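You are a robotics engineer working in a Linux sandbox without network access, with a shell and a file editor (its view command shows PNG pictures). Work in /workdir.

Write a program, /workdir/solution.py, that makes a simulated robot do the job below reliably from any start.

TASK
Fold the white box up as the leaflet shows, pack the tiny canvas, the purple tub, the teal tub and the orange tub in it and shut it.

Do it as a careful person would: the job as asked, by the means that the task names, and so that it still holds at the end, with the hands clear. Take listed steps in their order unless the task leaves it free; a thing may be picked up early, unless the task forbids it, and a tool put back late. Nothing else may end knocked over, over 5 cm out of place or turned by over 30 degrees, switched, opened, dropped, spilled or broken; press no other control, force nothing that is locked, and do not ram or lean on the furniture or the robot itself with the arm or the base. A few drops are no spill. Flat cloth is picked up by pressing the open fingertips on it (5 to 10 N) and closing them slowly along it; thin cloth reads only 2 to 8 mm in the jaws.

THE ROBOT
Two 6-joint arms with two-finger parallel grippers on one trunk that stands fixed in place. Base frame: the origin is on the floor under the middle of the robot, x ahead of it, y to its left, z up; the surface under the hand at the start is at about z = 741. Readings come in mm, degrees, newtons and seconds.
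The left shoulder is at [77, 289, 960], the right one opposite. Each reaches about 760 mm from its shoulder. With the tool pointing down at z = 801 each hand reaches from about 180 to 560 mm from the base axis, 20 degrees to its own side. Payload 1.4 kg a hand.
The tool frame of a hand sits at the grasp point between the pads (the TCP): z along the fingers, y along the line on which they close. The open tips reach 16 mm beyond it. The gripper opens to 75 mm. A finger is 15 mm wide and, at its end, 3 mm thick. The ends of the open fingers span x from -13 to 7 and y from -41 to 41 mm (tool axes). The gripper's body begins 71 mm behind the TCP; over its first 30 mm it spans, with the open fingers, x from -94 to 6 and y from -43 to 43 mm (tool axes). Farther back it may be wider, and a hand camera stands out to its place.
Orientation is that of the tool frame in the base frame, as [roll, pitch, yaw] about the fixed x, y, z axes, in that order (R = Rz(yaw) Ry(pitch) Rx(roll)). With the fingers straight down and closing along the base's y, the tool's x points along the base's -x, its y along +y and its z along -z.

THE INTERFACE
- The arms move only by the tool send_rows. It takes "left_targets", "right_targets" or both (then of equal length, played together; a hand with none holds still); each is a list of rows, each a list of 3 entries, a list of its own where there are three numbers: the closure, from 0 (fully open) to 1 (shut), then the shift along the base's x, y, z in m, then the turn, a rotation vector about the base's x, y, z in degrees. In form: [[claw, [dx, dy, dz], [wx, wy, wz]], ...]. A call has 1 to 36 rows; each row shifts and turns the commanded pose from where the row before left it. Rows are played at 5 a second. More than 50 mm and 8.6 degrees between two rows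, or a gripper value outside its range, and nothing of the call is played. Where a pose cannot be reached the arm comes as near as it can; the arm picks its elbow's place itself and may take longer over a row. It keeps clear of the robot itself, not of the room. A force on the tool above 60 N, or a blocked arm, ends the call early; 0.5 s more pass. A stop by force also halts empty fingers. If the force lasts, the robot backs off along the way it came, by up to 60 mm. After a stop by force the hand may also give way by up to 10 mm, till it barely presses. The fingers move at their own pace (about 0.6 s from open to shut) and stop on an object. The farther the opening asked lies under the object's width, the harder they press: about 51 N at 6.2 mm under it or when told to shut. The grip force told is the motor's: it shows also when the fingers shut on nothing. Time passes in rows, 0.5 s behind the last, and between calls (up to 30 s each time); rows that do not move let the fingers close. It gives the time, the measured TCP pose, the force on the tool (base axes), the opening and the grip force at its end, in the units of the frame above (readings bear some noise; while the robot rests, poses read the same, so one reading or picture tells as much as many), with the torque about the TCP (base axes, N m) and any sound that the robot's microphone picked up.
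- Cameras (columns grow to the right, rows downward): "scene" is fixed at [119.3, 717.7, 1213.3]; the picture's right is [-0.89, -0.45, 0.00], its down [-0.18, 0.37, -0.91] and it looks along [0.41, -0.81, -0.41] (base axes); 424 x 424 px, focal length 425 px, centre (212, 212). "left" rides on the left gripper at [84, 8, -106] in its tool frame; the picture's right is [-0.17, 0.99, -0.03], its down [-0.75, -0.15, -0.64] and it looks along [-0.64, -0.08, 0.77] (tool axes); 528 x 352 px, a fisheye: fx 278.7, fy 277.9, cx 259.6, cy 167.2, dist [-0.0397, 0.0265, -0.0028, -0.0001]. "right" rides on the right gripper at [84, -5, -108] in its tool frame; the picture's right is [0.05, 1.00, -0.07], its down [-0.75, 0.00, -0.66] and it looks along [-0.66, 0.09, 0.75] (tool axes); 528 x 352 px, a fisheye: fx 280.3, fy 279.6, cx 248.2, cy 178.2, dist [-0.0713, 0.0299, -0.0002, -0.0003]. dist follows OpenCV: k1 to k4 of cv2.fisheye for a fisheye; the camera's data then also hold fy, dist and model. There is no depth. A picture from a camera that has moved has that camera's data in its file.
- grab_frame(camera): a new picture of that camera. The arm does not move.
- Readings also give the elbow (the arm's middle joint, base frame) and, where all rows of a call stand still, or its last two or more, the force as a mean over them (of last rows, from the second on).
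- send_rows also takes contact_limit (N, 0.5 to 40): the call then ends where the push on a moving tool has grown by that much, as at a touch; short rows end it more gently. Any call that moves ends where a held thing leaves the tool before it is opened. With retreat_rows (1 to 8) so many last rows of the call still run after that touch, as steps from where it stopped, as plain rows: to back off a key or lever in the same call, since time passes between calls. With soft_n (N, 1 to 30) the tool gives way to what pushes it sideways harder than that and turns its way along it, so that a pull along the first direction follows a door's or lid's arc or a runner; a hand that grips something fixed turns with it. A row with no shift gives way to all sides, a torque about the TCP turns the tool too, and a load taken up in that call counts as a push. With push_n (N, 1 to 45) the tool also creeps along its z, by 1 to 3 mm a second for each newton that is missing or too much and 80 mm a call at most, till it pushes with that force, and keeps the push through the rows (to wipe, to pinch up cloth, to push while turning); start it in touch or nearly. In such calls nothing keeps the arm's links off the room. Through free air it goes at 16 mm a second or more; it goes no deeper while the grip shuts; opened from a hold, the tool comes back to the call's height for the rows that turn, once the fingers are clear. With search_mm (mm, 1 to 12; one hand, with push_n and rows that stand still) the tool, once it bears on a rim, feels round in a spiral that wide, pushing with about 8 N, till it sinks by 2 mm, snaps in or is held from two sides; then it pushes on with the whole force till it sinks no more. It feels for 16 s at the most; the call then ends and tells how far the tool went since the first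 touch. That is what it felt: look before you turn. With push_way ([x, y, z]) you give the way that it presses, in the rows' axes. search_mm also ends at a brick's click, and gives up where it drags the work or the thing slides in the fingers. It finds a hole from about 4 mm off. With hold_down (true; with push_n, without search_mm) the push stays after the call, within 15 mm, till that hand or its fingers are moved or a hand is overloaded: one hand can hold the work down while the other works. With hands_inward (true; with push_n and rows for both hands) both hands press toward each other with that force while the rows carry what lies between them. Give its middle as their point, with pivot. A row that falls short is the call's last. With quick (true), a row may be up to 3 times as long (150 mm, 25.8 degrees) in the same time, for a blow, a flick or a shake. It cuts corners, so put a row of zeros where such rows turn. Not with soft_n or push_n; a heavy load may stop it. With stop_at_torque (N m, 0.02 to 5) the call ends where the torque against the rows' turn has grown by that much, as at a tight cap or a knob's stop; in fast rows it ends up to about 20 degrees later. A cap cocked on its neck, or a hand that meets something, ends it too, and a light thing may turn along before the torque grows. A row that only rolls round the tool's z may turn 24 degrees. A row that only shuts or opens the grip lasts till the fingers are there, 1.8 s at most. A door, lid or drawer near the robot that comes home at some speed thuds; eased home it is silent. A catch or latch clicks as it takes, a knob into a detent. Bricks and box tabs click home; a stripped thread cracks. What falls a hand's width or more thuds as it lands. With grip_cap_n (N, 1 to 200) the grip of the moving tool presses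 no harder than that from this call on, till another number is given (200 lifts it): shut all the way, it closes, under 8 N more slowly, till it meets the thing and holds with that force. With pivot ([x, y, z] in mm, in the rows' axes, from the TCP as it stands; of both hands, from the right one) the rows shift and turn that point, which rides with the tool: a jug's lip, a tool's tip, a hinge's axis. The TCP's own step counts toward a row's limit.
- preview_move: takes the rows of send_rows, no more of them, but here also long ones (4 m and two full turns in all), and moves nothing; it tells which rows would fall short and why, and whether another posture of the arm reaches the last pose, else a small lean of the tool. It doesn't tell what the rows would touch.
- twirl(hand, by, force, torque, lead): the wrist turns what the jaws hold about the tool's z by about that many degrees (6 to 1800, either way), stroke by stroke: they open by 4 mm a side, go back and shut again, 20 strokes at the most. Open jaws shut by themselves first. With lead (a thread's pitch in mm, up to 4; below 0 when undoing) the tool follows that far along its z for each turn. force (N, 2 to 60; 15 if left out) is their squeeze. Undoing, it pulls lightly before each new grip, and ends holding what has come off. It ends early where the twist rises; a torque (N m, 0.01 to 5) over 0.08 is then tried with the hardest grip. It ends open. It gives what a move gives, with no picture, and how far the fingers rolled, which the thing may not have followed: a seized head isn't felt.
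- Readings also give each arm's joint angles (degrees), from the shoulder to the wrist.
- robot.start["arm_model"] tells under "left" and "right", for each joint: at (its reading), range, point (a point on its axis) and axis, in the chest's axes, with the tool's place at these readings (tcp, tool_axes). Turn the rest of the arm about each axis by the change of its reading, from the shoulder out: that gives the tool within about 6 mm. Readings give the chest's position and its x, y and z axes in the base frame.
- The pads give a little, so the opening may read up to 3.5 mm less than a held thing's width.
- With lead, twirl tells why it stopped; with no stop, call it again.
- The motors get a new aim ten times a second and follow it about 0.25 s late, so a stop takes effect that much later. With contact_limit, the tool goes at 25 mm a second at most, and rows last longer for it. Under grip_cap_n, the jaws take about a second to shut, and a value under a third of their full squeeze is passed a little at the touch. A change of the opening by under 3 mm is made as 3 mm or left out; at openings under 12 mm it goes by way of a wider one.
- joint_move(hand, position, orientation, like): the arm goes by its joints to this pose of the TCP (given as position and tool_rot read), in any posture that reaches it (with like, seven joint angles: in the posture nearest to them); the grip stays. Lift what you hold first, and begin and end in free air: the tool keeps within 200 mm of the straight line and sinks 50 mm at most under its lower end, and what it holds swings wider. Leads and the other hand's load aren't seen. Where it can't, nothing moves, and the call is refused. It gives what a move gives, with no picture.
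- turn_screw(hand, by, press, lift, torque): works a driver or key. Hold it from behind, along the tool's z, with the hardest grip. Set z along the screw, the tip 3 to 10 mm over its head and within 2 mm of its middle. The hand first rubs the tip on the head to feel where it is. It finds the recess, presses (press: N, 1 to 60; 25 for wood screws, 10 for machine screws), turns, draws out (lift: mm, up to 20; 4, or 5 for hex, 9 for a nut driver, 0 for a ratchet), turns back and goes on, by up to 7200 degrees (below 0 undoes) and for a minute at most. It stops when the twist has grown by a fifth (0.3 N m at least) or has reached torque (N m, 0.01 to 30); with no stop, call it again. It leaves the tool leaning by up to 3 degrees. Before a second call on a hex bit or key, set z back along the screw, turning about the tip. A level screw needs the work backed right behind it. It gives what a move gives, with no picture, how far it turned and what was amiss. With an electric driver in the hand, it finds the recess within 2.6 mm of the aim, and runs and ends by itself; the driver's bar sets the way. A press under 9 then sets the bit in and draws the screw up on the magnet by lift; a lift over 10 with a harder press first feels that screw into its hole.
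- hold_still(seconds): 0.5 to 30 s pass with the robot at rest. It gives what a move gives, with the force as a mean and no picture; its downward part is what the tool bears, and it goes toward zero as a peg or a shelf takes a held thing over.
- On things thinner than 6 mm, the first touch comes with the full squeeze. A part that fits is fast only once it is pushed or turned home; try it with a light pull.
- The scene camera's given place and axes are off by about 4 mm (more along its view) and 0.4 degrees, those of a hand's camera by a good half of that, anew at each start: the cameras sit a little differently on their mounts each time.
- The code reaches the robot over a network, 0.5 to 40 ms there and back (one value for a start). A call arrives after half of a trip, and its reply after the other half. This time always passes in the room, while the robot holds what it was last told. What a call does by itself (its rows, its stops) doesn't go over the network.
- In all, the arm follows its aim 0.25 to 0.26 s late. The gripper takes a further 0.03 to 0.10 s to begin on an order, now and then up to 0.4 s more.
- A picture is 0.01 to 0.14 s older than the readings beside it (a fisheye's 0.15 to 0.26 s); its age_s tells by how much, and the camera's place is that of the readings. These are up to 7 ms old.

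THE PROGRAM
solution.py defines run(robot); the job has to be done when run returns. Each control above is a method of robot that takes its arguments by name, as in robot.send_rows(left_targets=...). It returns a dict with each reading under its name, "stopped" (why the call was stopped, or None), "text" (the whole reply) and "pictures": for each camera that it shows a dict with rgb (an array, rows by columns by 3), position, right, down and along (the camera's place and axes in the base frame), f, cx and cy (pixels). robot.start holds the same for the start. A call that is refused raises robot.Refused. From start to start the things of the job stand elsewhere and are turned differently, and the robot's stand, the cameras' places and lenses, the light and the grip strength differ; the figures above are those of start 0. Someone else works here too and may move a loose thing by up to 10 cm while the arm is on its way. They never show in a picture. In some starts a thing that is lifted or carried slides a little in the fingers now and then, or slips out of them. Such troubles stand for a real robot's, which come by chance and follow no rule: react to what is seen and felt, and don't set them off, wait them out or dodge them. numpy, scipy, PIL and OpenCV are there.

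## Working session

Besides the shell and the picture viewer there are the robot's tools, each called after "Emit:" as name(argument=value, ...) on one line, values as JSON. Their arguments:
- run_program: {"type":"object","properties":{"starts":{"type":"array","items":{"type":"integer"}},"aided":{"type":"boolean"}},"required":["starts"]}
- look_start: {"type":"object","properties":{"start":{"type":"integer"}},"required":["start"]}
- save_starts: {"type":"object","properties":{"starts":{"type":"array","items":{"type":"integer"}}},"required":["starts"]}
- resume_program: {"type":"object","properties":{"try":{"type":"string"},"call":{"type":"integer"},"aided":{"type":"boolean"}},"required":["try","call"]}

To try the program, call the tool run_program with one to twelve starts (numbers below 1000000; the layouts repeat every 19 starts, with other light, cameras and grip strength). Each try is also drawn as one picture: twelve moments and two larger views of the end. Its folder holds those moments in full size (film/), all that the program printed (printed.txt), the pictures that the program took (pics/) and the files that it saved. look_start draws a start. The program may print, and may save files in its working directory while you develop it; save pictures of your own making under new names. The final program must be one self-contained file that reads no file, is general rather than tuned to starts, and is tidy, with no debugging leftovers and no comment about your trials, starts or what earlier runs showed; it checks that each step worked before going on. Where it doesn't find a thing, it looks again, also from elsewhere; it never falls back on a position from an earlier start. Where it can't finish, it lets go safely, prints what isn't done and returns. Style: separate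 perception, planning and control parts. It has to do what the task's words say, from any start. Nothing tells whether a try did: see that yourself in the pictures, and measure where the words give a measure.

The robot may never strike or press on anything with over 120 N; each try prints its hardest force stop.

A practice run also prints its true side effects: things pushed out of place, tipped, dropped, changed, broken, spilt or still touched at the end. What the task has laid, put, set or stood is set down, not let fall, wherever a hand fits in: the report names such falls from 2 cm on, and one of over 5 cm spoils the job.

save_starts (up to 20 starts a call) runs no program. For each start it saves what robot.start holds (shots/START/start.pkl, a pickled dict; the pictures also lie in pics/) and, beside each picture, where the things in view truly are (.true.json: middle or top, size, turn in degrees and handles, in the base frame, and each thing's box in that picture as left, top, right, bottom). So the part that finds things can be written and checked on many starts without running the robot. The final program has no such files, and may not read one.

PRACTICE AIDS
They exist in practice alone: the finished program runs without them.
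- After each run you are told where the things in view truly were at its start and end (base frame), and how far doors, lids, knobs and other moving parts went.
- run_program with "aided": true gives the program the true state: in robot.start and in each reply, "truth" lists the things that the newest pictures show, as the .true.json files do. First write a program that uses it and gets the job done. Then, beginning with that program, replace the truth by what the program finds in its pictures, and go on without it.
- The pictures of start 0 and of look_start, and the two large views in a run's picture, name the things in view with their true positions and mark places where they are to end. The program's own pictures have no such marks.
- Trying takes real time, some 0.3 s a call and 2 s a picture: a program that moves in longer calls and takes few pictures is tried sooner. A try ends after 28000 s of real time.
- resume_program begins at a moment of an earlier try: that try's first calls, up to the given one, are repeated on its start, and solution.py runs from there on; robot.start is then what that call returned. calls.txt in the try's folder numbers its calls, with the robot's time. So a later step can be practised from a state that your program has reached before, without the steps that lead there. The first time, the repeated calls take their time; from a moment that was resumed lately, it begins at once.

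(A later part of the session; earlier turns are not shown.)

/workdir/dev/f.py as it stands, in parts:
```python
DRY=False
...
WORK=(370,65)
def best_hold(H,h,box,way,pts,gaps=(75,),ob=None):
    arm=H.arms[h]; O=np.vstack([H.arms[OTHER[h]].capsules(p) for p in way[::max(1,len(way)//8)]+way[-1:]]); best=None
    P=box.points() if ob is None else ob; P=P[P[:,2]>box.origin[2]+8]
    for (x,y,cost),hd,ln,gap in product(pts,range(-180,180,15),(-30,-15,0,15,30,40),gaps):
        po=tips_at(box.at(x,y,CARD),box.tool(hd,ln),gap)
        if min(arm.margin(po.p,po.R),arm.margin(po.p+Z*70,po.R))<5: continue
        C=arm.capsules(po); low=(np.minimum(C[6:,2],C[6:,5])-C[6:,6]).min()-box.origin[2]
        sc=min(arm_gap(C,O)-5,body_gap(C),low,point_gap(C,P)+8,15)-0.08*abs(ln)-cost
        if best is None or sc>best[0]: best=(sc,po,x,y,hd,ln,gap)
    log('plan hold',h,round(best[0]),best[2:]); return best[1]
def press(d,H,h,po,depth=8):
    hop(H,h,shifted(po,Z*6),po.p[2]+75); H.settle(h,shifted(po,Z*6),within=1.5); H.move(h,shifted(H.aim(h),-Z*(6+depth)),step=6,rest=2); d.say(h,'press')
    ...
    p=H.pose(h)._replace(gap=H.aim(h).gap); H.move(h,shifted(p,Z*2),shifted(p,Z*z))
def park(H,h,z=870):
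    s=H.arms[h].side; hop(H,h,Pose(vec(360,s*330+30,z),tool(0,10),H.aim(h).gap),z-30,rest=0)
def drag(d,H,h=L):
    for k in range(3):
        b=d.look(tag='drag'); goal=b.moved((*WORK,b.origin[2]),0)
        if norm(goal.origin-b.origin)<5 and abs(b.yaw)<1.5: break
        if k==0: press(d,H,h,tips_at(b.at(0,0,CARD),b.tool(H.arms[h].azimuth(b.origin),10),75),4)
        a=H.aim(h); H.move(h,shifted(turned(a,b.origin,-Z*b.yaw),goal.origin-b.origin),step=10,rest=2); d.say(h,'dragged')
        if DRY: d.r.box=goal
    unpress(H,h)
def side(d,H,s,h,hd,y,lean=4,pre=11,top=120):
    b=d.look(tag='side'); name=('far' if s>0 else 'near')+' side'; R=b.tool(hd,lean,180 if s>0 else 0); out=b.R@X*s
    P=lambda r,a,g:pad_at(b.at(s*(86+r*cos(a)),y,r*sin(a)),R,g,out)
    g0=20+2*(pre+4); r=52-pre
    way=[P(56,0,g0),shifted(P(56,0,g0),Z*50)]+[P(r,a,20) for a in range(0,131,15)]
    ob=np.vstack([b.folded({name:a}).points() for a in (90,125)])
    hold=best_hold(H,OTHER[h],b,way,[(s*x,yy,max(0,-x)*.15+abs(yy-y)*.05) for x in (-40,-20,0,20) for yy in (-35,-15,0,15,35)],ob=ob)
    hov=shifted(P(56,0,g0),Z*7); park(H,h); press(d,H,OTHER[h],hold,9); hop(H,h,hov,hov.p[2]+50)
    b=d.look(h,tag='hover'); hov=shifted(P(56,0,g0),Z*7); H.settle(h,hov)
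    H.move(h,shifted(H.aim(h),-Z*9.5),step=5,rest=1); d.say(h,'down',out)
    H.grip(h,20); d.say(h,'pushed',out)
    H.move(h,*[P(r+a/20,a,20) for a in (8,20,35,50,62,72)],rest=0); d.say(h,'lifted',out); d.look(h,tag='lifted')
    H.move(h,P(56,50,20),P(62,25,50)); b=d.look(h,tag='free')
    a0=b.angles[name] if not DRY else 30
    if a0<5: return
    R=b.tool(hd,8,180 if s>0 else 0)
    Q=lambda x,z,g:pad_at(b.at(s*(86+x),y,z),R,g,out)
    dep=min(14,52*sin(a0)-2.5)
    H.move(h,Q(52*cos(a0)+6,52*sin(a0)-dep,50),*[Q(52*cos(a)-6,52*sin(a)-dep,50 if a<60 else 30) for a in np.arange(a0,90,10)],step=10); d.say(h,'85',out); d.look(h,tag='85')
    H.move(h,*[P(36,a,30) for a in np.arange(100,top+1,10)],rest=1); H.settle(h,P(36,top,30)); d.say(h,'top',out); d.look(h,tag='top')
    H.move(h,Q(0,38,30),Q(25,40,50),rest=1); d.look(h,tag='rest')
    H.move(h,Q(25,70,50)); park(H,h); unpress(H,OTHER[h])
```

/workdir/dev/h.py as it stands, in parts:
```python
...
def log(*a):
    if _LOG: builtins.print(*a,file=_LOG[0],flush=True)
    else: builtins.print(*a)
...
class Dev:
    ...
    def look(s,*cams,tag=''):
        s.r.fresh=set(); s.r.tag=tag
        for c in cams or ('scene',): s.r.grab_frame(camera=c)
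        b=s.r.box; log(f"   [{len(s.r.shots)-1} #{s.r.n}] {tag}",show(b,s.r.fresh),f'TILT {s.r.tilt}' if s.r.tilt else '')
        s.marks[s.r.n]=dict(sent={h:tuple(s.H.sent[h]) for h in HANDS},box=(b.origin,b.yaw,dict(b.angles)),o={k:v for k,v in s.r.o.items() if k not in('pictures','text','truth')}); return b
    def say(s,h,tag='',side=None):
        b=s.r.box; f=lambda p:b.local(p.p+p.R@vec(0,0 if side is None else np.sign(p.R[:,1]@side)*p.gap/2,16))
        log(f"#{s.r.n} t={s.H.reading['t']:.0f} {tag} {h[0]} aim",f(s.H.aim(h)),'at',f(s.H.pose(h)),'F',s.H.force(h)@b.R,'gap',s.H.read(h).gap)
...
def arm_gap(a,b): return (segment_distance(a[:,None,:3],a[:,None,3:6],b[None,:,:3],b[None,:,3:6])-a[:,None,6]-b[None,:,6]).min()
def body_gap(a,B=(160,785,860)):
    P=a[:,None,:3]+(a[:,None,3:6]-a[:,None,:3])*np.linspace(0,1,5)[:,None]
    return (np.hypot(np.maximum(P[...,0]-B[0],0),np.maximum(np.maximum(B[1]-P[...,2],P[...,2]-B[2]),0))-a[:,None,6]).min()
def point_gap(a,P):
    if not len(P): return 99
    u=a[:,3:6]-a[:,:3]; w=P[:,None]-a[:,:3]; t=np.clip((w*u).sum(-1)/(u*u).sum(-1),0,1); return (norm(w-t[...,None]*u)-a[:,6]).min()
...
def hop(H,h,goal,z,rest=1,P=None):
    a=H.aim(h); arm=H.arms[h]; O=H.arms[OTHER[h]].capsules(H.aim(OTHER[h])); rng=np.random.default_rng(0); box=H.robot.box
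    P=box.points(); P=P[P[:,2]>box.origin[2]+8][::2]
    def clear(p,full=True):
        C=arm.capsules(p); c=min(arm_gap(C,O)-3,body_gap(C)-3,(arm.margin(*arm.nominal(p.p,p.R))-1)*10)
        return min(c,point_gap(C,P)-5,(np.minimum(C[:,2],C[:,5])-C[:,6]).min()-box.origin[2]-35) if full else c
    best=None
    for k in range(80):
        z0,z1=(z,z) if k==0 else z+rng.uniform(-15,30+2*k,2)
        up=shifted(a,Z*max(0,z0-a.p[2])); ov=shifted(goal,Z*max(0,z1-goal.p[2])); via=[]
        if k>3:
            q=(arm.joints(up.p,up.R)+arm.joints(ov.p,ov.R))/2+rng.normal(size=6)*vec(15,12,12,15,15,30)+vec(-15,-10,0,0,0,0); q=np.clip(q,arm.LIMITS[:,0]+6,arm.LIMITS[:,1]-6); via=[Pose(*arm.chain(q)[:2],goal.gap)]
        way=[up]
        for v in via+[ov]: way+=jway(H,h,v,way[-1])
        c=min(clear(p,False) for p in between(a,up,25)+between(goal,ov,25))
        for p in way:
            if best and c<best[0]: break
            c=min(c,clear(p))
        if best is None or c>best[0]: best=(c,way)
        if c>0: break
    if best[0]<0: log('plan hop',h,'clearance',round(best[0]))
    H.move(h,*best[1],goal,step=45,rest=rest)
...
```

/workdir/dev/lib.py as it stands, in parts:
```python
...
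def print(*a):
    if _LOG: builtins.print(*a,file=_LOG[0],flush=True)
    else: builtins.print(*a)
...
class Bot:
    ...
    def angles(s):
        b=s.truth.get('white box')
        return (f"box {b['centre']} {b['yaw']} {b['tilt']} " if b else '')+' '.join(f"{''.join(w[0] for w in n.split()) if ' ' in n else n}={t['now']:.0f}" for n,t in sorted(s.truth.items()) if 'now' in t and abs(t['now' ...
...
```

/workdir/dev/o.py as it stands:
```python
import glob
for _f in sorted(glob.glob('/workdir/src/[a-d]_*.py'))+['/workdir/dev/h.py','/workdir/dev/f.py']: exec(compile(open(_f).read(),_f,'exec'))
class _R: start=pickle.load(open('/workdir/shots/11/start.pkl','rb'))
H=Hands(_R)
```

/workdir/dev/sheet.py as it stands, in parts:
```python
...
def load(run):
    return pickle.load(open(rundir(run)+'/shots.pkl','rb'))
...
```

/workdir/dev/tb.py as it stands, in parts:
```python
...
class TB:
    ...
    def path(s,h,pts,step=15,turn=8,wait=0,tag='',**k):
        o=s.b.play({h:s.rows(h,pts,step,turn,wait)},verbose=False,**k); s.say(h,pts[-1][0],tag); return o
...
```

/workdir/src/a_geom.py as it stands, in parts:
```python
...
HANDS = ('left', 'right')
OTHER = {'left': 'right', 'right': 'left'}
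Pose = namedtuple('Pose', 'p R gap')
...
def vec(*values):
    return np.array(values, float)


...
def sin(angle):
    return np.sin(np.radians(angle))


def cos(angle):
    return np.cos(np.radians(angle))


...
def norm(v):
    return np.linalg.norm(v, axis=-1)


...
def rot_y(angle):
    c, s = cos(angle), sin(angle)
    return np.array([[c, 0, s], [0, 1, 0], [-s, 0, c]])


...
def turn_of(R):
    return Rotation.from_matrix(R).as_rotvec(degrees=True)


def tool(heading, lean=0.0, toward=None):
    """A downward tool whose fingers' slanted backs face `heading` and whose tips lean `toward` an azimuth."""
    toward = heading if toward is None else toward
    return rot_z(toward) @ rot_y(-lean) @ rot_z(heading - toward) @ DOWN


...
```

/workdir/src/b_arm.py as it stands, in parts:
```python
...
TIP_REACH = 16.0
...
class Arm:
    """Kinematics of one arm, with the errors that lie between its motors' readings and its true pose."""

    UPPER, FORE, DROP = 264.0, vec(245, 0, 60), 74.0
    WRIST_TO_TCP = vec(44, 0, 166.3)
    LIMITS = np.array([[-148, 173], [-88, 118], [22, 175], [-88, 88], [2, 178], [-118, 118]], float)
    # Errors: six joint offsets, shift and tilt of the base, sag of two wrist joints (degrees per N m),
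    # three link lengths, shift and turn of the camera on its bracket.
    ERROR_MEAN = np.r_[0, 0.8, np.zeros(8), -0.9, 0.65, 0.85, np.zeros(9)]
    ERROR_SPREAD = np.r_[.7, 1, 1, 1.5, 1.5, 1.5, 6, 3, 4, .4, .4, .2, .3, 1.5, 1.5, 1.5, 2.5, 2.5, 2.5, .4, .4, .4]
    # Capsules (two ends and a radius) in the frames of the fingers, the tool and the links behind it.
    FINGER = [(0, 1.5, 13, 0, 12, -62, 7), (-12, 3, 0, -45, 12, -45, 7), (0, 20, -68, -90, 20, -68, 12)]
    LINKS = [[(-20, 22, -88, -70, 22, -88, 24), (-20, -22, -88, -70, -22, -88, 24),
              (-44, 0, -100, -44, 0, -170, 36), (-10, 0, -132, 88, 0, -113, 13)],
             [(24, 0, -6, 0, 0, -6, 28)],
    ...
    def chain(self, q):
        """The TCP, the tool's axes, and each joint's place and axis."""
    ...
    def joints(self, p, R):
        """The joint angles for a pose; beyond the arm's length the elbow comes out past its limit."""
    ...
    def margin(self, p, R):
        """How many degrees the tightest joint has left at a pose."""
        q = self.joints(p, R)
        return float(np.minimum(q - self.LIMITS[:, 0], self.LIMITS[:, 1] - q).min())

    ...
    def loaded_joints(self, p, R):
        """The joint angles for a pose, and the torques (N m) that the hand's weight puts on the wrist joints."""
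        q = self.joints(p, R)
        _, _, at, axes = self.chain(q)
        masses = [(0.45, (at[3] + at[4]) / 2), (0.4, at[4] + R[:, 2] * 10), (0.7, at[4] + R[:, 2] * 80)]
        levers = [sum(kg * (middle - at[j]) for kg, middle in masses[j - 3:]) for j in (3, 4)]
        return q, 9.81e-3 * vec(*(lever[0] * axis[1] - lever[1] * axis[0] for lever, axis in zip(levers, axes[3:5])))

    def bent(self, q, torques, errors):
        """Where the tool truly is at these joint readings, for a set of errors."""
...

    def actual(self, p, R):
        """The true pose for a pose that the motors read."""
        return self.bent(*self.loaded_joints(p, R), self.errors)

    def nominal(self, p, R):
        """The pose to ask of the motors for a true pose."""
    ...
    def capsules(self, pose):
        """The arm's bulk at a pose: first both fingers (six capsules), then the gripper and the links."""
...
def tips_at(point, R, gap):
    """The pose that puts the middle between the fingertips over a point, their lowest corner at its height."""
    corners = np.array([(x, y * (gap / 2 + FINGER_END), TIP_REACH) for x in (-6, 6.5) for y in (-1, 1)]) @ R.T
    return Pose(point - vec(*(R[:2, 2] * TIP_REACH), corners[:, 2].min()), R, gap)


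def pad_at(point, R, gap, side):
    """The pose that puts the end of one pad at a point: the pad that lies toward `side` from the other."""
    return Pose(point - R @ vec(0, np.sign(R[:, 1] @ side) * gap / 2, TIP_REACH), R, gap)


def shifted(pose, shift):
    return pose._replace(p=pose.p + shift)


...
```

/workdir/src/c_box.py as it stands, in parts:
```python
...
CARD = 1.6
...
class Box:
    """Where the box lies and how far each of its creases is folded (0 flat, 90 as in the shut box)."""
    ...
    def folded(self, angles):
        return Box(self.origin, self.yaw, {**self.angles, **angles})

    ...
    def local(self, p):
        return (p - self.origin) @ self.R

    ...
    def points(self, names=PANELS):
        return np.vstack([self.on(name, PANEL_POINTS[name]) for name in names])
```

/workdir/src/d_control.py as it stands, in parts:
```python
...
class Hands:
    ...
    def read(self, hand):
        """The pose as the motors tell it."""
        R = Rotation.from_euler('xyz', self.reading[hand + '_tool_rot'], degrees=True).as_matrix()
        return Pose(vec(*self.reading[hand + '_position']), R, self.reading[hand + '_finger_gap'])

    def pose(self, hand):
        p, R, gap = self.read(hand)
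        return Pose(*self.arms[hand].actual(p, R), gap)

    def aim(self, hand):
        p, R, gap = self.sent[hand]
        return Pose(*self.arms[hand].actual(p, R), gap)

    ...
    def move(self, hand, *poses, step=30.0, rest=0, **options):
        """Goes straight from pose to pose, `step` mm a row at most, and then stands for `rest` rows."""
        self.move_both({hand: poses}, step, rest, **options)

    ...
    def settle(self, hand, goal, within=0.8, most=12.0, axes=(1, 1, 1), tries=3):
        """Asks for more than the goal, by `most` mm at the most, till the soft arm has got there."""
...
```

Emit:
run_program(starts=[11], aided=true)

```text
start 11: the program ran to its end; ended at 56 s after 31 calls; force stops 0; side effects: kit box is still touched; picture: runs/017_start11/film.png
truly, at the start (base frame, mm): white box middle [379.0, 136.0, 748.0], turned -178.0 degrees; tiny canvas middle [520.0, -329.0, 756.0], turned -7.0 degrees; white box inside top [380.0, 135.0, 749.0], turned -178.0 degrees; purple tub middle [561.0, 151.0, 763.0], turned 79.0 degrees; teal tub middle [564.0, -135.0, 763.0], turned 59.0 degrees; orange tub middle [572.0, 44.0, 763.0], turned -57.0 degrees; white box right side middle [267.0, 133.0, 748.0], turned to -0.0 degrees (shut 90.0, open 0.0); white box right back ear middle [271.0, 28.0, 748.0], turned to 0.0 degrees (shut 90.0, open 0.0); white box back wall middle [382.0, 30.0, 748.0], turned to -0.0 degrees (shut 90.0, open 0.0); white box right front ear middle [265.0, 239.0, 748.0], turned to -0.0 degrees (shut 90.0, open 0.0); white box front wall middle [376.0, 242.0, 748.0], turned to -0.0 degrees (shut 90.0, open 0.0); white box right lid wing middle [283.0, -78.0, 748.0], turned to 0.0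 degrees (shut 90.0, open 0.0); white box lid flap middle [388.0, -170.0, 748.0], turned to 0.0 degrees (shut 90.0, open 0.0); white box wall top middle [376.0, 270.0, 748.0], turned to -0.0 degrees (shut 90.0, open 0.0); white box lid middle [385.0, -72.0, 748.0], turned to 0.0 degrees (shut 90.0, open 0.0); white box left side middle [492.0, 139.0, 748.0], turned to -0.0 degrees (shut 90.0, open 0.0)
truly, at the end (base frame, mm): white box middle [371.0, 57.0, 748.0], turned -179.0 degrees; tiny canvas middle [520.0, -329.0, 756.0], turned -7.0 degrees; white box inside top [371.0, 56.0, 749.0], turned -179.0 degrees; purple tub middle [561.0, 151.0, 763.0], turned 79.0 degrees; teal tub middle [564.0, -135.0, 763.0], turned 59.0 degrees; orange tub middle [572.0, 44.0, 763.0], turned -57.0 degrees; white box left side middle [483.0, 60.0, 748.0], turned to 0.0 degrees (shut 90.0, open 0.0); white box front wall middle [368.0, 162.0, 748.0], turned to 0.1 degrees (shut 90.0, open 0.0); white box back wall middle [374.0, -49.0, 748.0], turned to 0.0 degrees (shut 90.0, open 0.0); white box left front ear middle [480.0, 166.0, 748.0], turned to 0.0 degrees (shut 90.0, open 0.0); white box wall top middle [368.0, 191.0, 748.0], turned to 0.0 degrees (shut 90.0, open 0.0); white box left back ear middle [486.0, -45.0, 748.0], turned to 0.0 degrees (shut 90.0, open 0.0); white box right side middle [259.0, 54.0, 748.0], turned to 0.0 degrees (shut 90.0, open 0.0); white box inner wall middle [367.0, 219.0, 748.0], turned to 0.0 degrees (shut 90.0, open 0.0); white box right back ear middle [262.0, -51.0, 748.0], turned to 0.0 degrees (shut 90.0, open 0.0); white box right front ear middle [257.0, 160.0, 748.0], turned to 0.2 degrees (shut 90.0, open 0.0)
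truly, parts that move: white box right side turns from 90 (shut) to 0 (open) degrees: -0 at the start, -0 to -0 on the way, 0 at the end; white box right back ear turns from 90 (shut) to 0 (open) degrees: 0 at the start, 0 to 0 on the way, 0 at the end; white box back wall turns from 90 (shut) to 0 (open) degrees: -0 at the start, -0 to -0 on the way, 0 at the end; white box right front ear turns from 90 (shut) to 0 (open) degrees: -0 at the start, -0 to 0.2 on the way, 0.2 at the end; white box front wall turns from 90 (shut) to 0 (open) degrees: -0 at the start, -0 to 0.1 on the way, 0.1 at the end; white box right lid wing turns from 90 (shut) to 0 (open) degrees: 0 at the start, 0 to 0 on the way, 0 at the end; white box lid flap turns from 90 (shut) to 0 (open) degrees: 0 at the start, 0 to 0 on the way, 0 at the end; white box wall top turns from 90 (shut) to 0 (open) degrees: -0 at the start, -0 to -0 on the way, 0 at the end
```

```bash
cd /workdir/dev; ./lg; python3 sheet.py last all 0.75
```

```text
 [0 #2] drag [379.4 135.9 747] 1.7 
#5 t=7 press l aim [-0.3 2 0.4] at [-0.6 1.2 3.2] F [0.3 0.4 9] gap 75.0
#6 t=10 dragged l aim [-11.7 -68.6 0.4] at [-11.6 -63.8 3.8] F [-0.4 2.8 7.4] gap 74.8 |[1 #7] drag [371.1 74.5 747] 0.6 
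#8 t=11 dragged l aim [-2.7 -17 0.4] at [-2.4 -12.6 3.8] F [0.7 1.7 6.6] gap 74.8 |[2 #9] drag [369.8 65.4 747] 0.4 |[3 #11] side [369.8 65.2 747] 0.4 
plan hold right 11 (0, 15, 150, -30, 75)
#14 t=25 press r aim [-0 15 -4.4] at [3.6 11.4 4.3] F [-1.1 2 5.8] gap 74.9 |[4 #16] hover [374.9 62 747] 0.8 
#20 t=34 down l aim [141.3 44.8 -2.6] at [141.8 45.3 1.7] F [0.4 0.9 8.1] gap 49.8
#21 t=35 pushed l aim [126.3 44.9 -1.5] at [135 43.7 2.5] F [1.7 0.6 5.7] gap 22.3
#22 t=37 lifted l aim [99.8 45 42.4] at [100.4 46 41.2] F [2.2 -1.2 -0.2] gap 19.9 |[5 #23] lifted [375 61.5 747] 0.8 |[6 #25] free [375 61.5 747] 0.8 |[7 #26] side [375 61.5 747] 0.8 
plan hold left 8 (20, 0, 45, -30, 75)
#30 t=53 press l aim [19.5 -2.1 -1.7] at [16.9 -4 5.8] F [-0.4 1.9 6.6] gap 74.8
#31 ['right hand out of reach, approached as far as the arm can: row 15 (row 15: the arm would meet the other arm; short by 5.0 mm and 1.0 degrees)']
ERR (Trouble('a move ended early: out of reach'), [508, 564, 545, 503, 361, 368, 408])
```

```bash
cd /workdir/dev; python3 sheet.py last "[4,5,7]" 1
```

```text
(no output)
```

View /workdir/v/s.png

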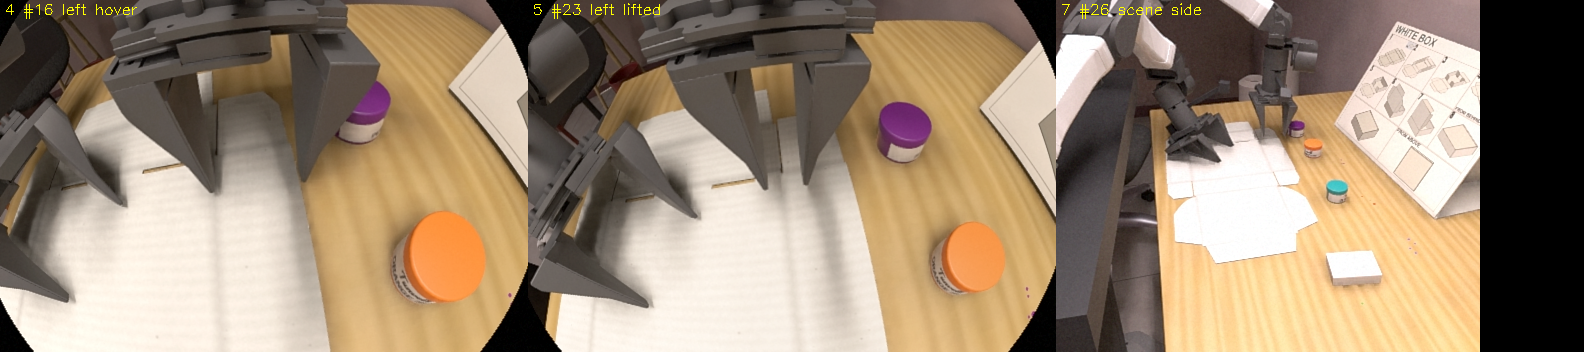

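```bash
cd /workdir/dev; cat > /tmp/a.py <<'EOF'
exec(open('/workdir/dev/o.py').read())
import sys; sys.path.insert(0,'/workdir/dev')
from sheet import load
np.set_printoptions(precision=2)
D=[]
for r in (6,8,12,13,15,16):
  for s in load(r):
    for h in HANDS:
        a=H.arms[h]; o=s['o']; q=np.array(o[h+'_joint angles'])[[0,1,3,4,5,6]]; qc=a.joints(*s['cmd'][h][:2]); p,R,at,ax=a.chain(q)
        F=vec(*o.get(h+'_mean force',o[h+'_contact_force'])); T=vec(*o[h+'_torque'])
        tau=np.sum(ax*(np.cross(p-at,F)/1000+T),1)
        if norm(F)>3.5: D.append((q-qc,tau,F))
D2=[];[D2.append(d) for d in D if not any(np.allclose(d[0],e[0],atol=.15) for e in D2)]
for d in D2[::2]: print(*d)
A=np.array([d[0] for d in D2]);B=np.array([d[1] for d in D2])
for j in range(6): k=np.polyfit(A[:,j],B[:,j],1); print(j,k[0]*57.3,k[1],np.std(B[:,j]-np.polyval(k,A[:,j])))
print([k for k in o])
EOF
python3 /tmp/a.py
```

```text
[-0.29 -0.66  0.19  0.52 -0.18 -0.15] [ 0.36 -1.03  0.26  0.29  0.    0.02] [-2.88  1.72  5.63]
[-0.08 -0.72  0.32  0.8  -0.56  0.39] [ 0.76 -1.05  0.2   0.29 -0.21  0.1 ] [-3.93  0.73  5.67]
[ 0.26 -0.87 -0.    2.36 -1.28  1.02] [ 1.58 -3.79  0.53  0.94 -0.27  0.27] [-10.71   4.33  19.73]
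[-0.28 -0.66 -0.54  1.14 -0.91  0.07] [-0.45 -4.49 -1.46  0.15 -0.18  0.07] [-3.  -3.5 13. ]
[-0.07 -0.31 -0.01  0.76  1.08 -0.4 ] [-0.44 -0.9  -0.06  0.44  0.19 -0.07] [-0.8  1.6  3.3]
[-0.07 -0.34  0.28 -0.02  0.54 -0.37] [-0.84 -1.24 -1.   -0.23  0.26 -0.05] [1.7 1.8 2.8]
[ 0.04 -0.49 -0.4   0.81 -0.06  0.13] [-0.57 -2.83 -1.14  0.15  0.01  0.03] [-0.5 -2.1  7.2]
[-0.17 -0.49  0.37  0.67  1.98 -0.9 ] [-0.93 -2.44 -1.44  0.05  0.38 -0.07] [1.7 2.1 6.5]
[-0.16  0.01  0.62 -0.3   2.08 -0.9 ] [-1.48  0.39  0.38  0.14  0.71 -0.19] [ 0.4  4.1 -0.7]
[-0.17 -0.81  0.21  1.02  1.84 -0.27] [-1.41 -2.7  -0.69  0.8   0.4  -0.1 ] [-1.2  4.5  9. ]
[-0.07 -0.05  0.34 -0.37  0.34 -0.27] [-0.28 -0.37 -1.3  -0.91  0.12 -0.01] [ 3.8 -0.5 -1. ]
[-0.02 -0.27 -0.35 -1.24  0.75 -0.34] [ 0.23 -2.37 -1.91 -0.71  0.12 -0.13] [ 2.7 -1.4  3.9]
[-0.08  0.03  0.15 -2.82  0.68 -0.6 ] [-0.12 -0.14 -1.37 -1.35  0.03 -0.2 ] [ 5.3 -1.6 -1.9]
[-0.08 -0.82 -0.04  0.63 -0.02 -0.22] [-0.1  -4.   -1.79  0.04  0.04  0.02] [-0.81 -1.79 10.01]
[ 0.22 -0.67  0.13  0.29 -0.33  0.05] [-0.41 -1.5  -0.04  0.09 -0.17 -0.01] [-1.6 -3.1  4.7]
[-0.08 -0.13 -0.45 -1.69  0.79 -0.51] [-0.07 -3.17 -2.87 -1.44  0.29 -0.27] [ 6.1 -1.7  4.2]
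[ 0.12 -0.27 -0.27 -0.41 -0.43 -0.05] [ 0.16 -1.43 -0.2  -0.05 -0.33 -0.04] [-1.9  -1.72  4.09]
[ 0.12 -0.27 -0.27 -0.11 -0.93 -0.05] [ 0.04 -1.51 -0.15  0.01 -0.3  -0.02] [-1.99 -2.13  4.5 ]
[-0.23 -0.14 -0.51 -2.22  2.62 -0.29] [-1.05 -2.09 -2.12 -0.91  0.66 -0.13] [4.84 0.97 3.56]
0 179.73414465255928 -0.16358273777686164 0.607106610059771
1 195.3858586240344 -0.6172319109703727 1.1540020718284376
2 72.5903346725739 -0.9950978772622394 0.8076412043728816
3 26.217206955120794 -0.13257087517092045 0.24604099685738468
4 15.998931028850782 -0.01663559451059748 0.1138417162090952
5 11.752481233499006 -0.01209619576302639 0.07168417118309141
['stopped', 't', 'left_position', 'left_tool_rot', 'left_contact_force', 'left_mean force', 'left_torque', 'left_finger_gap', 'left_grip_force', 'left_joint angles', 'left_elbow', 'right_position', 'right_tool_rot', 'right_contact_force', 'right_mean force', 'right_torque', 'right_finger_gap', 'right_grip_force', 'right_joint angles', 'right_elbow', "left joints allow a turn about the tool's z of", 'chest position', 'chest axes', 'truth']
```

```bash
cd /workdir/dev; python3 - <<'EOF'
s=open('../src/b_arm.py').read()
s=s.replace("""    # Errors: six""","""    STIFFNESS = vec(3.1, 3.5, 2.8, 0.43, 0.29, 0.21)  # N m for each degree that a motor is held off its aim
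    # Errors: six""")
s=s.replace('''    def actual(self, p, R):
        """The true pose for a pose that the motors read."""
        return self.bent(*self.loaded_joints(p, R), self.errors)
''','''    def actual(self, p, R, aim=None):
        """The true pose for a pose that the motors read; their aim tells what else bends the wrist."""
        q, torques = self.loaded_joints(p, R)
        if aim is not None:
            torques = torques + ((q - self.joints(aim.p, aim.R)) * self.STIFFNESS)[3:5]
        return self.bent(q, torques, self.errors)

    def pressing(self, pose, force, point=None, torque=(0, 0, 0)):
        """The aim with which the soft arm, held at a pose, exerts a force at a point (the fingertips if none)."""
        q = self.joints(*self.nominal(pose.p, pose.R))
        p, R, at, axes = self.chain(q)
        lever = pose.R[:, 2] * TIP_REACH if point is None else point - pose.p
        torques = (axes * (np.cross(p + lever - at, force) / 1000 + torque)).sum(1)
        bent_p, bent_R, _, _ = self.chain(q + torques * (1 / self.STIFFNESS + np.r_[0, 0, 0, self.errors[11:13], 0]))
        return Pose(pose.p + bent_p - p, bent_R @ R.T @ pose.R, pose.gap)
''')
open('../src/b_arm.py','w').write(s)
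s=open('../src/d_control.py').read()
s=s.replace("""        p, R, gap = self.read(hand)
        return Pose(*self.arms[hand].actual(p, R), gap)""","""        p, R, gap = self.read(hand)
        return Pose(*self.arms[hand].actual(p, R, self.sent[hand]), gap)""")
open('../src/d_control.py','w').write(s)
s=open('f.py').read()
a=s.index("def press("); b=s.index("def park(")
s=s[:a]+'''def press(d,H,h,po,F=15):
    hop(H,h,shifted(po,Z*6),po.p[2]+75); H.settle(h,shifted(po,Z*6),within=1.5); po=shifted(H.aim(h),-Z*6); H.move(h,po,H.arms[h].pressing(po,-Z*F),step=5,rest=2); d.say(h,'press'); d.pressed=po
def unpress(H,h,z=75):
    p=H.pose(h)._replace(gap=H.aim(h).gap); H.move(h,p,shifted(p,Z*4),shifted(p,Z*12),shifted(p,Z*z))
'''+s[b:]
s=s.replace(",10),75),4)",",10),75),7)").replace("hold,9)","hold,18)")
open('f.py','w').write(s)
EOF
cat > x2.py <<'EOF'
START=11; RESUME=(17,11)
def main(d,H):
    s,h,hd,y=1,L,90,45; b=d.r.box; name='far side'; arm=H.arms[h]
    park(H,h); press(d,H,Rr,tips_at(b.at(0,15,CARD),b.tool(150,-30),75),18); b=d.look(); first=True
    for lean,pitch,gap,Fp,Fd,step in [(l,0,60,fp,3,5) for l in (3,6,10,14,20) for fp in (4,8)]+[(6,0,60,8,3,30),(6,0,60,8,6,5),(6,0,60,8,1,5),(6,8,60,8,3,5),(6,-8,60,8,3,5),(14,8,60,8,3,5)]:
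        R=b.R@rot_y(s*lean)@tool(hd,pitch); out=b.R@X*s
        low=-min((R@vec(x,np.sign(R[:,1]@out)*k,0))[2] for x in (-6,6.5) for k in (0,3))
        C=lambda r,a:b.at(s*(86+r*cos(a)),y,r*sin(a)+low); P=lambda r,a:pad_at(C(r,a),R,gap,out)
        hov=shifted(P(56,0),Z*6)
        if first: hop(H,h,hov,hov.p[2]+50); first=False
        else: H.move(h,hov,rest=1)
        log('==',lean,pitch,gap,Fp,Fd,step)
        H.move(h,arm.pressing(P(56,0),-Z*Fd,C(56,0)),step=4,rest=1); d.say(h,'down',out)
        H.move(h,arm.pressing(P(52,0),-Z*Fd-out*Fp,C(52,0)),step=6,rest=1); d.say(h,f'push {turn_of(H.pose(h).R@R.T)}',out)
        H.move(h,*[arm.pressing(P(52,a),-(out*cos(a)+Z*sin(a))*Fp+(Z*cos(a)-out*sin(a))*2.5*min(1,a/30),C(52,a)) for a in (0,12,24)],step=step)
        b=d.look(h,tag='lifted')
        H.move(h,P(54,24),P(62,12)); b=d.r.box=b.folded({name:0})
EOF
./mx f.py x2.py
```

```text
calls
63
ERR (Trouble('the left hand cannot reach [489. 111. 779.]'), [521, 583, 374, 377, 402])
```

Emit:
resume_program(try="017_start11", call=11, aided=true)

```text
start 11: the program ran to its end; ended at 88 s after 52 calls; force stops 0; side effects: kit box is still touched; picture: runs/018_start11/film.png
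truly, at the start (base frame, mm): white box middle [379.0, 136.0, 748.0], turned -178.0 degrees; tiny canvas middle [520.0, -329.0, 756.0], turned -7.0 degrees; white box inside top [380.0, 135.0, 749.0], turned -178.0 degrees; purple tub middle [561.0, 151.0, 763.0], turned 79.0 degrees; teal tub middle [564.0, -135.0, 763.0], turned 59.0 degrees; orange tub middle [572.0, 44.0, 763.0], turned -57.0 degrees; white box right side middle [267.0, 133.0, 748.0], turned to -0.0 degrees (shut 90.0, open 0.0); white box right back ear middle [271.0, 28.0, 748.0], turned to 0.0 degrees (shut 90.0, open 0.0); white box back wall middle [382.0, 30.0, 748.0], turned to -0.0 degrees (shut 90.0, open 0.0); white box right front ear middle [265.0, 239.0, 748.0], turned to -0.0 degrees (shut 90.0, open 0.0); white box front wall middle [376.0, 242.0, 748.0], turned to -0.0 degrees (shut 90.0, open 0.0); white box right lid wing middle [283.0, -78.0, 748.0], turned to 0.0 degrees (shut 90.0, open 0.0); white box lid flap middle [388.0, -170.0, 748.0], turned to 0.0 degrees (shut 90.0, open 0.0); white box wall top middle [376.0, 270.0, 748.0], turned to -0.0 degrees (shut 90.0, open 0.0); white box lid middle [385.0, -72.0, 748.0], turned to 0.0 degrees (shut 90.0, open 0.0); white box left side middle [492.0, 139.0, 748.0], turned to -0.0 degrees (shut 90.0, open 0.0)
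truly, at the end (base frame, mm): white box middle [370.0, 64.0, 748.0], turned -179.0 degrees; tiny canvas middle [520.0, -329.0, 756.0], turned -7.0 degrees; white box inside top [370.0, 63.0, 749.0], turned -179.0 degrees; purple tub middle [561.0, 151.0, 763.0], turned 79.0 degrees; teal tub middle [564.0, -135.0, 763.0], turned 59.0 degrees; orange tub middle [572.0, 44.0, 763.0], turned -57.0 degrees; white box left side middle [482.0, 66.0, 751.0], turned to 5.4 degrees (shut 90.0, open 0.0); white box left front ear middle [481.0, 172.0, 751.0], turned to -0.0 degrees (shut 90.0, open 0.0); white box front wall middle [369.0, 170.0, 748.0], turned to 0.1 degrees (shut 90.0, open 0.0); white box right side middle [258.0, 63.0, 748.0], turned to 0.0 degrees (shut 90.0, open 0.0); white box wall top middle [369.0, 198.0, 748.0], turned to -0.0 degrees (shut 90.0, open 0.0); white box back wall middle [372.0, -42.0, 748.0], turned to 0.0 degrees (shut 90.0, open 0.0); white box right front ear middle [257.0, 169.0, 748.0], turned to 0.1 degrees (shut 90.0, open 0.0); white box inner wall middle [368.0, 226.0, 748.0], turned to -0.0 degrees (shut 90.0, open 0.0); white box left back ear middle [483.0, -39.0, 751.0], turned to 0.0 degrees (shut 90.0, open 0.0); white box right back ear middle [260.0, -42.0, 748.0], turned to 0.0 degrees (shut 90.0, open 0.0)
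truly, parts that move: white box right side turns from 90 (shut) to 0 (open) degrees: -0 at the start, -0 to -0 on the way, 0 at the end; white box right back ear turns from 90 (shut) to 0 (open) degrees: 0 at the start, 0 to 0 on the way, 0 at the end; white box back wall turns from 90 (shut) to 0 (open) degrees: -0 at the start, -0 to -0 on the way, 0 at the end; white box right front ear turns from 90 (shut) to 0 (open) degrees: -0 at the start, -0 to 0.1 on the way, 0.1 at the end; white box front wall turns from 90 (shut) to 0 (open) degrees: -0 at the start, -0 to 0.1 on the way, 0.1 at the end; white box right lid wing turns from 90 (shut) to 0 (open) degrees: 0 at the start, 0 to 0 on the way, 0 at the end; white box lid flap turns from 90 (shut) to 0 (open) degrees: 0 at the start, 0 to 0 on the way, 0 at the end; white box wall top turns from 90 (shut) to 0 (open) degrees: -0 at the start, -0 to -0 on the way, -0 at the end
```

```bash
cd /workdir/dev; ./lg
```

```text
#14 t=24 press r aim [-30.6 11 -39.7] at [2.7 7.9 4.6] F [-3 2.2 25.2] gap 74.8 |[0 #15] [370.3 64.7 747] 0.5 
== 3 0 60 4 3 5
#17 t=31 down l aim [138 48.1 -4.9] at [139 46.5 1.1] F [-1.9 3.1 9.7] gap 59.8
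#18 t=32 push [-0.5 -1.2 -0.3] l aim [114.5 48.5 -9.1] at [142.2 44.5 0.9] F [5.6 2.3 10.4] gap 60.3 |[1 #20] lifted [370.7 64.7 747] 0.7 fs=16 
== 3 0 60 8 3 5
#23 t=38 down l aim [138 48.1 -4.9] at [138.2 45.9 0.9] F [-2.2 2.5 8.7] gap 59.8
#24 t=40 push [-0.5 -1.8 -0.5] l aim [95 49 -12.2] at [143.4 43.2 -0.6] F [6.3 2.5 13.5] gap 60.5 |[2 #26] lifted [370.7 64.7 747] 0.7 fs=15 
== 6 0 60 4 3 5
#29 t=46 down l aim [138.7 48 -4.6] at [139.8 46 1.8] F [0.5 1.2 5.2] gap 59.9
#30 t=47 push [-0.6 -0.9 -0.1] l aim [115.4 48.4 -8] at [141.9 43.1 1.2] F [2.4 1.8 7.5] gap 60.2 |[3 #32] lifted [371 64.6 747] 0.8 fs=19 
== 6 0 60 8 3 5
#35 t=53 down l aim [138.7 48.1 -4.6] at [140.7 46.8 1.3] F [-2.5 1.6 7.9] gap 59.8
#36 t=55 push [-0.3 -2 -0.2] l aim [96.1 49 -10.2] at [146 43.1 0.1] F [6.3 3.9 13.1] gap 60.5 |[4 #38] lifted [370.9 64.5 747] 0.7 fs=17 
== 10 0 60 4 3 5
#41 t=60 down l aim [139.6 47.9 -4.3] at [141.1 45.8 1.8] F [1.8 -0.2 7.7] gap 59.9
#42 t=62 push [-0.6 -1.5 -0.2] l aim [116.6 48.4 -6.6] at [143.9 43.1 1.2] F [5.4 0.5 10.3] gap 60.2 |[5 #44] lifted [370.9 64.3 747] 0.7 fs=20 
== 10 0 60 8 3 5
#47 t=68 down l aim [139.6 47.9 -4.3] at [140.4 46.2 1.4] F [1.4 0.6 8.8] gap 59.9
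#48 t=70 push [-1.4 -2.3 -0.5] l aim [97.9 48.9 -7.8] at [146.9 41 0.7] F [8 1.7 11.3] gap 60.5 |[6 #50] lifted [370.9 64.3 747] 0.7 fs=19 
== 14 0 60 4 3 5
#53 t=75 down l aim [140.5 47.8 -4.1] at [140.3 46.5 2] F [-3.1 1 6] gap 59.9
#54 t=77 push [-0.7 -1.6 -0.2] l aim [118.1 48.2 -5.4] at [144 43 0.9] F [6.6 1.3 10.9] gap 60.2 |[7 #56] lifted [370.9 64.3 747] 0.7 fs=21 
== 14 0 60 8 3 5
#59 t=82 down l aim [140.5 47.8 -4.1] at [140.7 46.7 2.2] F [-2 0.9 6.2] gap 59.9
#60 t=84 push [-0.8 -2.9 -0.3] l aim [100 48.8 -5.5] at [149.1 42.9 -0.1] F [6.6 3.7 12.2] gap 60.3 |[8 #62] lifted [370.1 64.4 747] 0.5 fs=19 
ERR (Trouble('the left hand cannot reach [489 110 779]'), [521, 583, 374, 377, 402])
```

```bash
cd /workdir/dev; python3 - <<'EOF'
s=open('../src/b_arm.py').read()
s=s.replace("torques = torques + ((q","torques = torques + self.FLEX * ((q").replace("+ np.r_[0, 0, 0, self.errors[11:13], 0]))","+ self.FLEX * np.r_[0, 0, 0, self.errors[11:13], 0]))")
s=s.replace("    # Errors: six","    FLEX = 0.35  # the wrist's sag under a push, as a share of its sag under a like weight\n    # Errors: six")
open('../src/b_arm.py','w').write(s)
s=open('f.py').read()
a=s.index("def side(")
s=s[:a]+'''def side(d,H,s,h,hd,y,lean=7,tops=(125,),F=5):
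    b=d.look(tag='side'); name=('far' if s>0 else 'near')+' side'; arm=H.arms[h]
    def P(r,a,gap,fr=0,ft=0,dz=0,fz=0):
        R=b.tool(hd,lean,180 if s>0 else 0); out=b.R@X*s; c=b.at(s*(86+r*cos(a)),y,r*sin(a)+0.4+dz); po=pad_at(c,R,gap,out)
        return arm.pressing(po,-(out*cos(a)+Z*sin(a))*fr+(Z*cos(a)-out*sin(a))*ft-Z*fz,c)
    out=b.R@X*s
    way=[P(56,0,60),P(56,0,60,dz=50),P(52,45,60,F,2.5)]+[P(36,a,30,0,3) for a in (90,115,145)]
    ob=np.vstack([b.folded({name:a}).points() for a in (90,145)])
    hold=best_hold(H,OTHER[h],b,way,[(s*x,yy,max(0,-x)*.03+abs(yy-y)*.04) for x in (-55,-35,-15,5) for yy in (-35,-15,0,15,35)],ob=ob)
    park(H,h); press(d,H,OTHER[h],hold,15); hov=P(56,0,60,dz=6); hop(H,h,hov,hov.p[2]+50)
    b=d.look(h,tag='hover'); H.move(h,P(56,0,60,dz=6))
    H.move(h,P(56,0,60,fz=2),step=4,rest=1); H.move(h,P(52,0,60,F,fz=1),step=6,rest=1); d.say(h,'pushed',out)
    H.move(h,*[P(52,a,60,F,2.5*min(1,a/30)) for a in (0,12,24,36,48)],step=5); d.look(h,tag='lifted')
    H.move(h,P(56,45,60),P(62,20,60)); b=d.look(h,tag='free')
    a0=b.angles[name] if not DRY else 20
    if a0<5: return
    dep=min(14,52*sin(a0)-3)
    H.move(h,P(58,a0,30,dz=-dep-6*sin(a0)),*[P(52,a,30,3*cos(a),2.5*min(1,(a-a0)/20),-dep) for a in np.linspace(a0,85,7)],step=8); d.say(h,'85',out); d.look(h,tag='85')
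    for top in tops:
        H.move(h,*[P(36,a,30,0,3) for a in np.linspace(90,top,4)],step=8,rest=1); H.settle(h,P(36,top,30),most=25); d.say(h,'top',out); d.look(h,tag=f'top {top}')
        H.move(h,*[P(36,a,30) for a in np.linspace(top,80,4)],P(40,45,75),rest=1); d.look(h,tag='rest')
    H.move(h,P(40,45,75,dz=45)); park(H,h); unpress(H,OTHER[h])
'''
s=s.replace("-0.08*abs(ln)-cost","-0.08*abs(ln-14)-cost-max(0,(abs(box.local(C[[0,3],:3])[:,:2])-[74,68]).max())")
s=s.replace("arm_gap(C,O)-5,","arm_gap(C,O)-8,")
open('f.py','w').write(s)
s=open('h.py').read()
s=s.replace("O=H.arms[OTHER[h]].capsules(H.aim(OTHER[h]));","O=np.vstack([H.arms[OTHER[h]].capsules(p) for p in (H.aim(OTHER[h]),H.pose(OTHER[h]))]);").replace("arm_gap(C,O)-3,","arm_gap(C,O)-12,")
open('h.py','w').write(s)
EOF
cat > x1.py <<'EOF'
START=11; RESUME=(17,11)
def main(d,H):
    side(d,H,1,L,90,45,tops=(100,115,130,145))
    side(d,H,-1,Rr,90,-20,tops=(130,130,145))
    d.look('scene',L,Rr)
EOF
./mx f.py x1.py
```

```text
call 80 arm gap 3 body 56 [410.2  98.8 736.5] [293.3  46.9 844.5]
call 81 arm gap 3 body 67 [410.2  98.8 736.5] [ 360.8 -300.4  866.6]
calls
85

plan hold right 11 (-35, 35, 30, 40, 75)
plan hold left 9 (35, 15, 45, -30, 75)
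plan hop right clearance -9
```

```bash
cd /workdir/dev; cat > /tmp/a.py <<'EOF'
exec(open('/workdir/dev/o.py').read())
b=Box((370,65,741),0); F=5; lean=7
for s in (-1,):
  for h in HANDS:
    for hd in (90,-90):
      for y in (-60,-30,0,30,60):
        name=('far' if s>0 else 'near')+' side'; arm=H.arms[h]
        def P(r,a,gap,fr=0,ft=0,dz=0,fz=0):
            R=b.tool(hd,lean,180 if s>0 else 0); out=b.R@X*s; c=b.at(s*(86+r*cos(a)),y,r*sin(a)+0.4+dz); po=pad_at(c,R,gap,out)
            return arm.pressing(po,-(out*cos(a)+Z*sin(a))*fr+(Z*cos(a)-out*sin(a))*ft-Z*fz,c)
        way=[P(56,0,60),P(56,0,60,dz=50),P(52,45,60,F,2.5),P(40,45,75,dz=45)]+[P(36,a,30,0,3) for a in (90,115,145)]
        m=min(arm.margin(*arm.nominal(p.p,p.R)) for p in way)
        if m<1: continue
        print(s,h,hd,y,'margin',round(m),'body',round(min(body_gap(arm.capsules(p)) for p in way)),end=' ')
        ob=np.vstack([b.folded({name:a,'far side':90}).points() for a in (90,145)])
        best_hold(H,OTHER[h],b,way,[(s*x,yy,max(0,-x)*.03+abs(yy-y)*.04) for x in (-55,-35,-15) for yy in (-35,0,35)],ob=ob)
EOF
python3 /tmp/a.py
```

```text
-1 left -90 -60 margin 40 body 26 plan hold right -7 (35, -35, -60, -30, 75)
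-1 left -90 -30 margin 44 body 26 plan hold right -1 (35, -35, -60, -30, 75)
-1 left -90 0 margin 46 body 26 plan hold right -2 (35, -35, -60, -30, 75)
-1 left -90 30 margin 48 body 26 plan hold right -3 (35, -35, -60, -30, 75)
-1 left -90 60 margin 41 body 26 plan hold right -4 (35, -35, 135, 40, 75)
-1 right 90 -60 margin 39 body 26 plan hold left -1 (15, 35, 90, -30, 75)
-1 right 90 -30 margin 35 body 26 plan hold left 0 (15, 35, 90, -30, 75)
-1 right 90 0 margin 30 body 26 plan hold left -2 (35, 35, 60, -30, 75)
-1 right 90 30 margin 24 body 26 plan hold left -3 (35, 35, 60, -30, 75)
-1 right 90 60 margin 11 body 26 plan hold left -14 (35, 35, 45, 0, 75)
```

```bash
cd /workdir/dev; python3 - <<'EOF'
s=open('f.py').read()
a=s.index("def best_hold("); b=s.index("def press(")
s=s[:a]+'''def best_hold(H,h,box,way,pts,gaps=(75,),ob=None,F=15,floor=True):
    arm=H.arms[h]; O=np.vstack([H.arms[OTHER[h]].capsules(p) for p in way[::max(1,len(way)//8)]+way[-1:]]); best=None
    P=box.points() if ob is None else ob; P=P[P[:,2]>box.origin[2]+8]; cand=[]
    for (x,y,cost),hd,gap in product(pts,range(-180,180,15),gaps):
        for ln,tw in ([(l,hd) for l in (-30,-15,0,15,30,40)] if gap else [(0,0)]+list(product((15,28),range(0,360,45)))):
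            po=tips_at(box.at(x,y,CARD),box.tool(hd,ln,tw),gap); lever=norm((po.R@vec(44,0,182))[:2])
            tips=box.local(po.p+np.array([(0,k*gap/2,16) for k in (-1,1)])@po.R.T)
            cand.append((cost+lever*0.04+floor*max(0,(abs(tips[:,:2])-[74,68]).max()),po,x,y,hd,ln,tw,gap))
    for cost,po,*info in sorted(cand,key=lambda c:c[0]):
        if best and 15-cost<best[0]: break
        if min(arm.margin(po.p,po.R),arm.margin(po.p+Z*70,po.R))<5: continue
        C=arm.capsules(po); sc=min(arm_gap(C,O)-8,15)-cost
        if best and sc<best[0]: continue
        low=(np.minimum(C[6:,2],C[6:,5])-C[6:,6]).min()-box.origin[2]
        sc=min(sc+cost,body_gap(C),low,point_gap(C,P)+8,arm_gap(arm.capsules(arm.pressing(po,-Z*F)),O)-8)-cost
        if best is None or sc>best[0]: best=(sc,po,cost,*info)
    log('plan hold',h,round(best[0]),'cost',round(best[2]),best[3:]); return best[1]
'''+s[b:]
open('f.py','w').write(s)
EOF
sed -i 's/for s in (-1,)/for s in (1,-1)/; s/(-60,-30,0,30,60)/(-50,0,25,50)/; s/for x in (-55,-35,-15) for yy in (-35,0,35)\],ob=ob/for x in (-60,-40,-20) for yy in (y,)],gaps=(0,),ob=ob/' /tmp/a.py; time python3 /tmp/a.py
```

```text
1 left 90 0 margin 1 body 209 plan hold right 12 cost 3 (-60, 0, 120, 15, 90, 0)
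1 left 90 25 margin 5 body 209 plan hold right 12 cost 3 (-60, 25, 120, 15, 90, 0)
1 left 90 50 margin 8 body 209 plan hold right 12 cost 3 (-60, 50, 120, 15, 90, 0)
1 left -90 25 margin 6 body 180 plan hold right 10 cost 4 (-60, 25, 120, 28, 90, 0)
1 left -90 50 margin 11 body 196 plan hold right 10 cost 5 (-40, 50, 120, 28, 45, 0)
-1 left -90 -50 margin 42 body 26 plan hold right -1 cost 6 (40, -50, -75, 28, 135, 0)
-1 left -90 0 margin 46 body 26 plan hold right -7 cost 6 (40, 0, -75, 28, 135, 0)
-1 left -90 25 margin 48 body 26 plan hold right -8 cost 6 (40, 25, -75, 28, 135, 0)
-1 left -90 50 margin 43 body 26 plan hold right -15 cost 6 (20, 50, -60, 28, 135, 0)
-1 right 90 -50 margin 38 body 26 plan hold left -2 cost 5 (60, -50, 75, 15, 225, 0)
-1 right 90 0 margin 30 body 26 plan hold left -1 cost 5 (40, 0, 75, 15, 225, 0)
-1 right 90 25 margin 25 body 26 plan hold left -2 cost 5 (20, 25, 90, 28, 225, 0)
-1 right 90 50 margin 19 body 26 plan hold left -4 cost 5 (60, 50, 60, 15, 270, 0)
real	0m10.816s
user	0m9.429s
sys	0m0.240s
```

```bash
cd /workdir/dev; sed -i 's/R=b.tool(hd,lean,180 if s>0 else 0); out=b.R@X\*s; c=/R=b.tool(hd,lean+(s<0)*min(a,120)*0.2,180 if s>0 else 0); out=b.R@X*s; c=/' f.py /tmp/a.py;  sed -i 's/for s in (1,-1)/for s in (-1,)/; s/gaps=(0,)/gaps=(75,)/' /tmp/a.py; python3 /tmp/a.py;  ./mx f.py x1.py
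```

```text
-1 left -90 -50 margin 48 body 26 plan hold right -2 cost 5 (20, -50, -60, -15, -60, 75)
-1 left -90 0 margin 49 body 26 plan hold right 0 cost 4 (20, 0, -45, -15, -45, 75)
-1 left -90 25 margin 43 body 26 plan hold right -1 cost 4 (20, 25, -60, -15, -60, 75)
-1 left -90 50 margin 37 body 26 plan hold right -2 cost 5 (20, 50, -60, -15, -60, 75)
-1 right 90 -50 margin 44 body 26 plan hold left -2 cost 5 (20, -50, 60, -15, 60, 75)
-1 right 90 0 margin 37 body 26 plan hold left -1 cost 4 (20, 0, 60, -15, 60, 75)
-1 right 90 25 margin 32 body 26 plan hold left -2 cost 4 (20, 25, 60, -15, 60, 75)
-1 right 90 50 margin 26 body 26 plan hold left -2 cost 5 (20, 50, 60, -15, 60, 75)
call 54 arm gap -12 body 24 [396.4  57.9 746.3] [257.5  48.2 776.7]
call 81 arm gap -14 body 54 [396.4  57.9 746.3] [ 360.8 -300.4  866.6]
calls
85

plan hold right 10 cost 4 (-55, 35, 30, 30, 30, 75)
plan hold left 11 cost 3 (35, -15, 45, 0, 45, 75)
plan hop right clearance -19
plan hop right clearance -25
```

```bash
cd /workdir/dev; python3 - <<'EOF'
s=open('h.py').read()
s=s.replace("        if k>3:\n","        if k>3 and k%4:\n            via=[shifted(p,rng.normal(size=3)*vec(50,60,20)+vec(-15,110*arm.side,15)) for p in [[up],[ov],[up,ov]][k%4-1]]\n            if min(arm.margin(p.p,p.R) for p in via)<4: continue\n        elif k>3:\n").replace("-box.origin[2]-35)","-box.origin[2]-15)")
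open('h.py','w').write(s)
EOF
./mx f.py x1.py
```

```text
call 81 arm gap 5 body 3 [396.4  57.9 746.3] [ 360.8 -300.4  866.6]
calls
85

plan hold right 10 cost 4 (-55, 35, 30, 30, 30, 75)
plan hold left 11 cost 3 (35, -15, 45, 0, 45, 75)
plan hop right clearance -6
```

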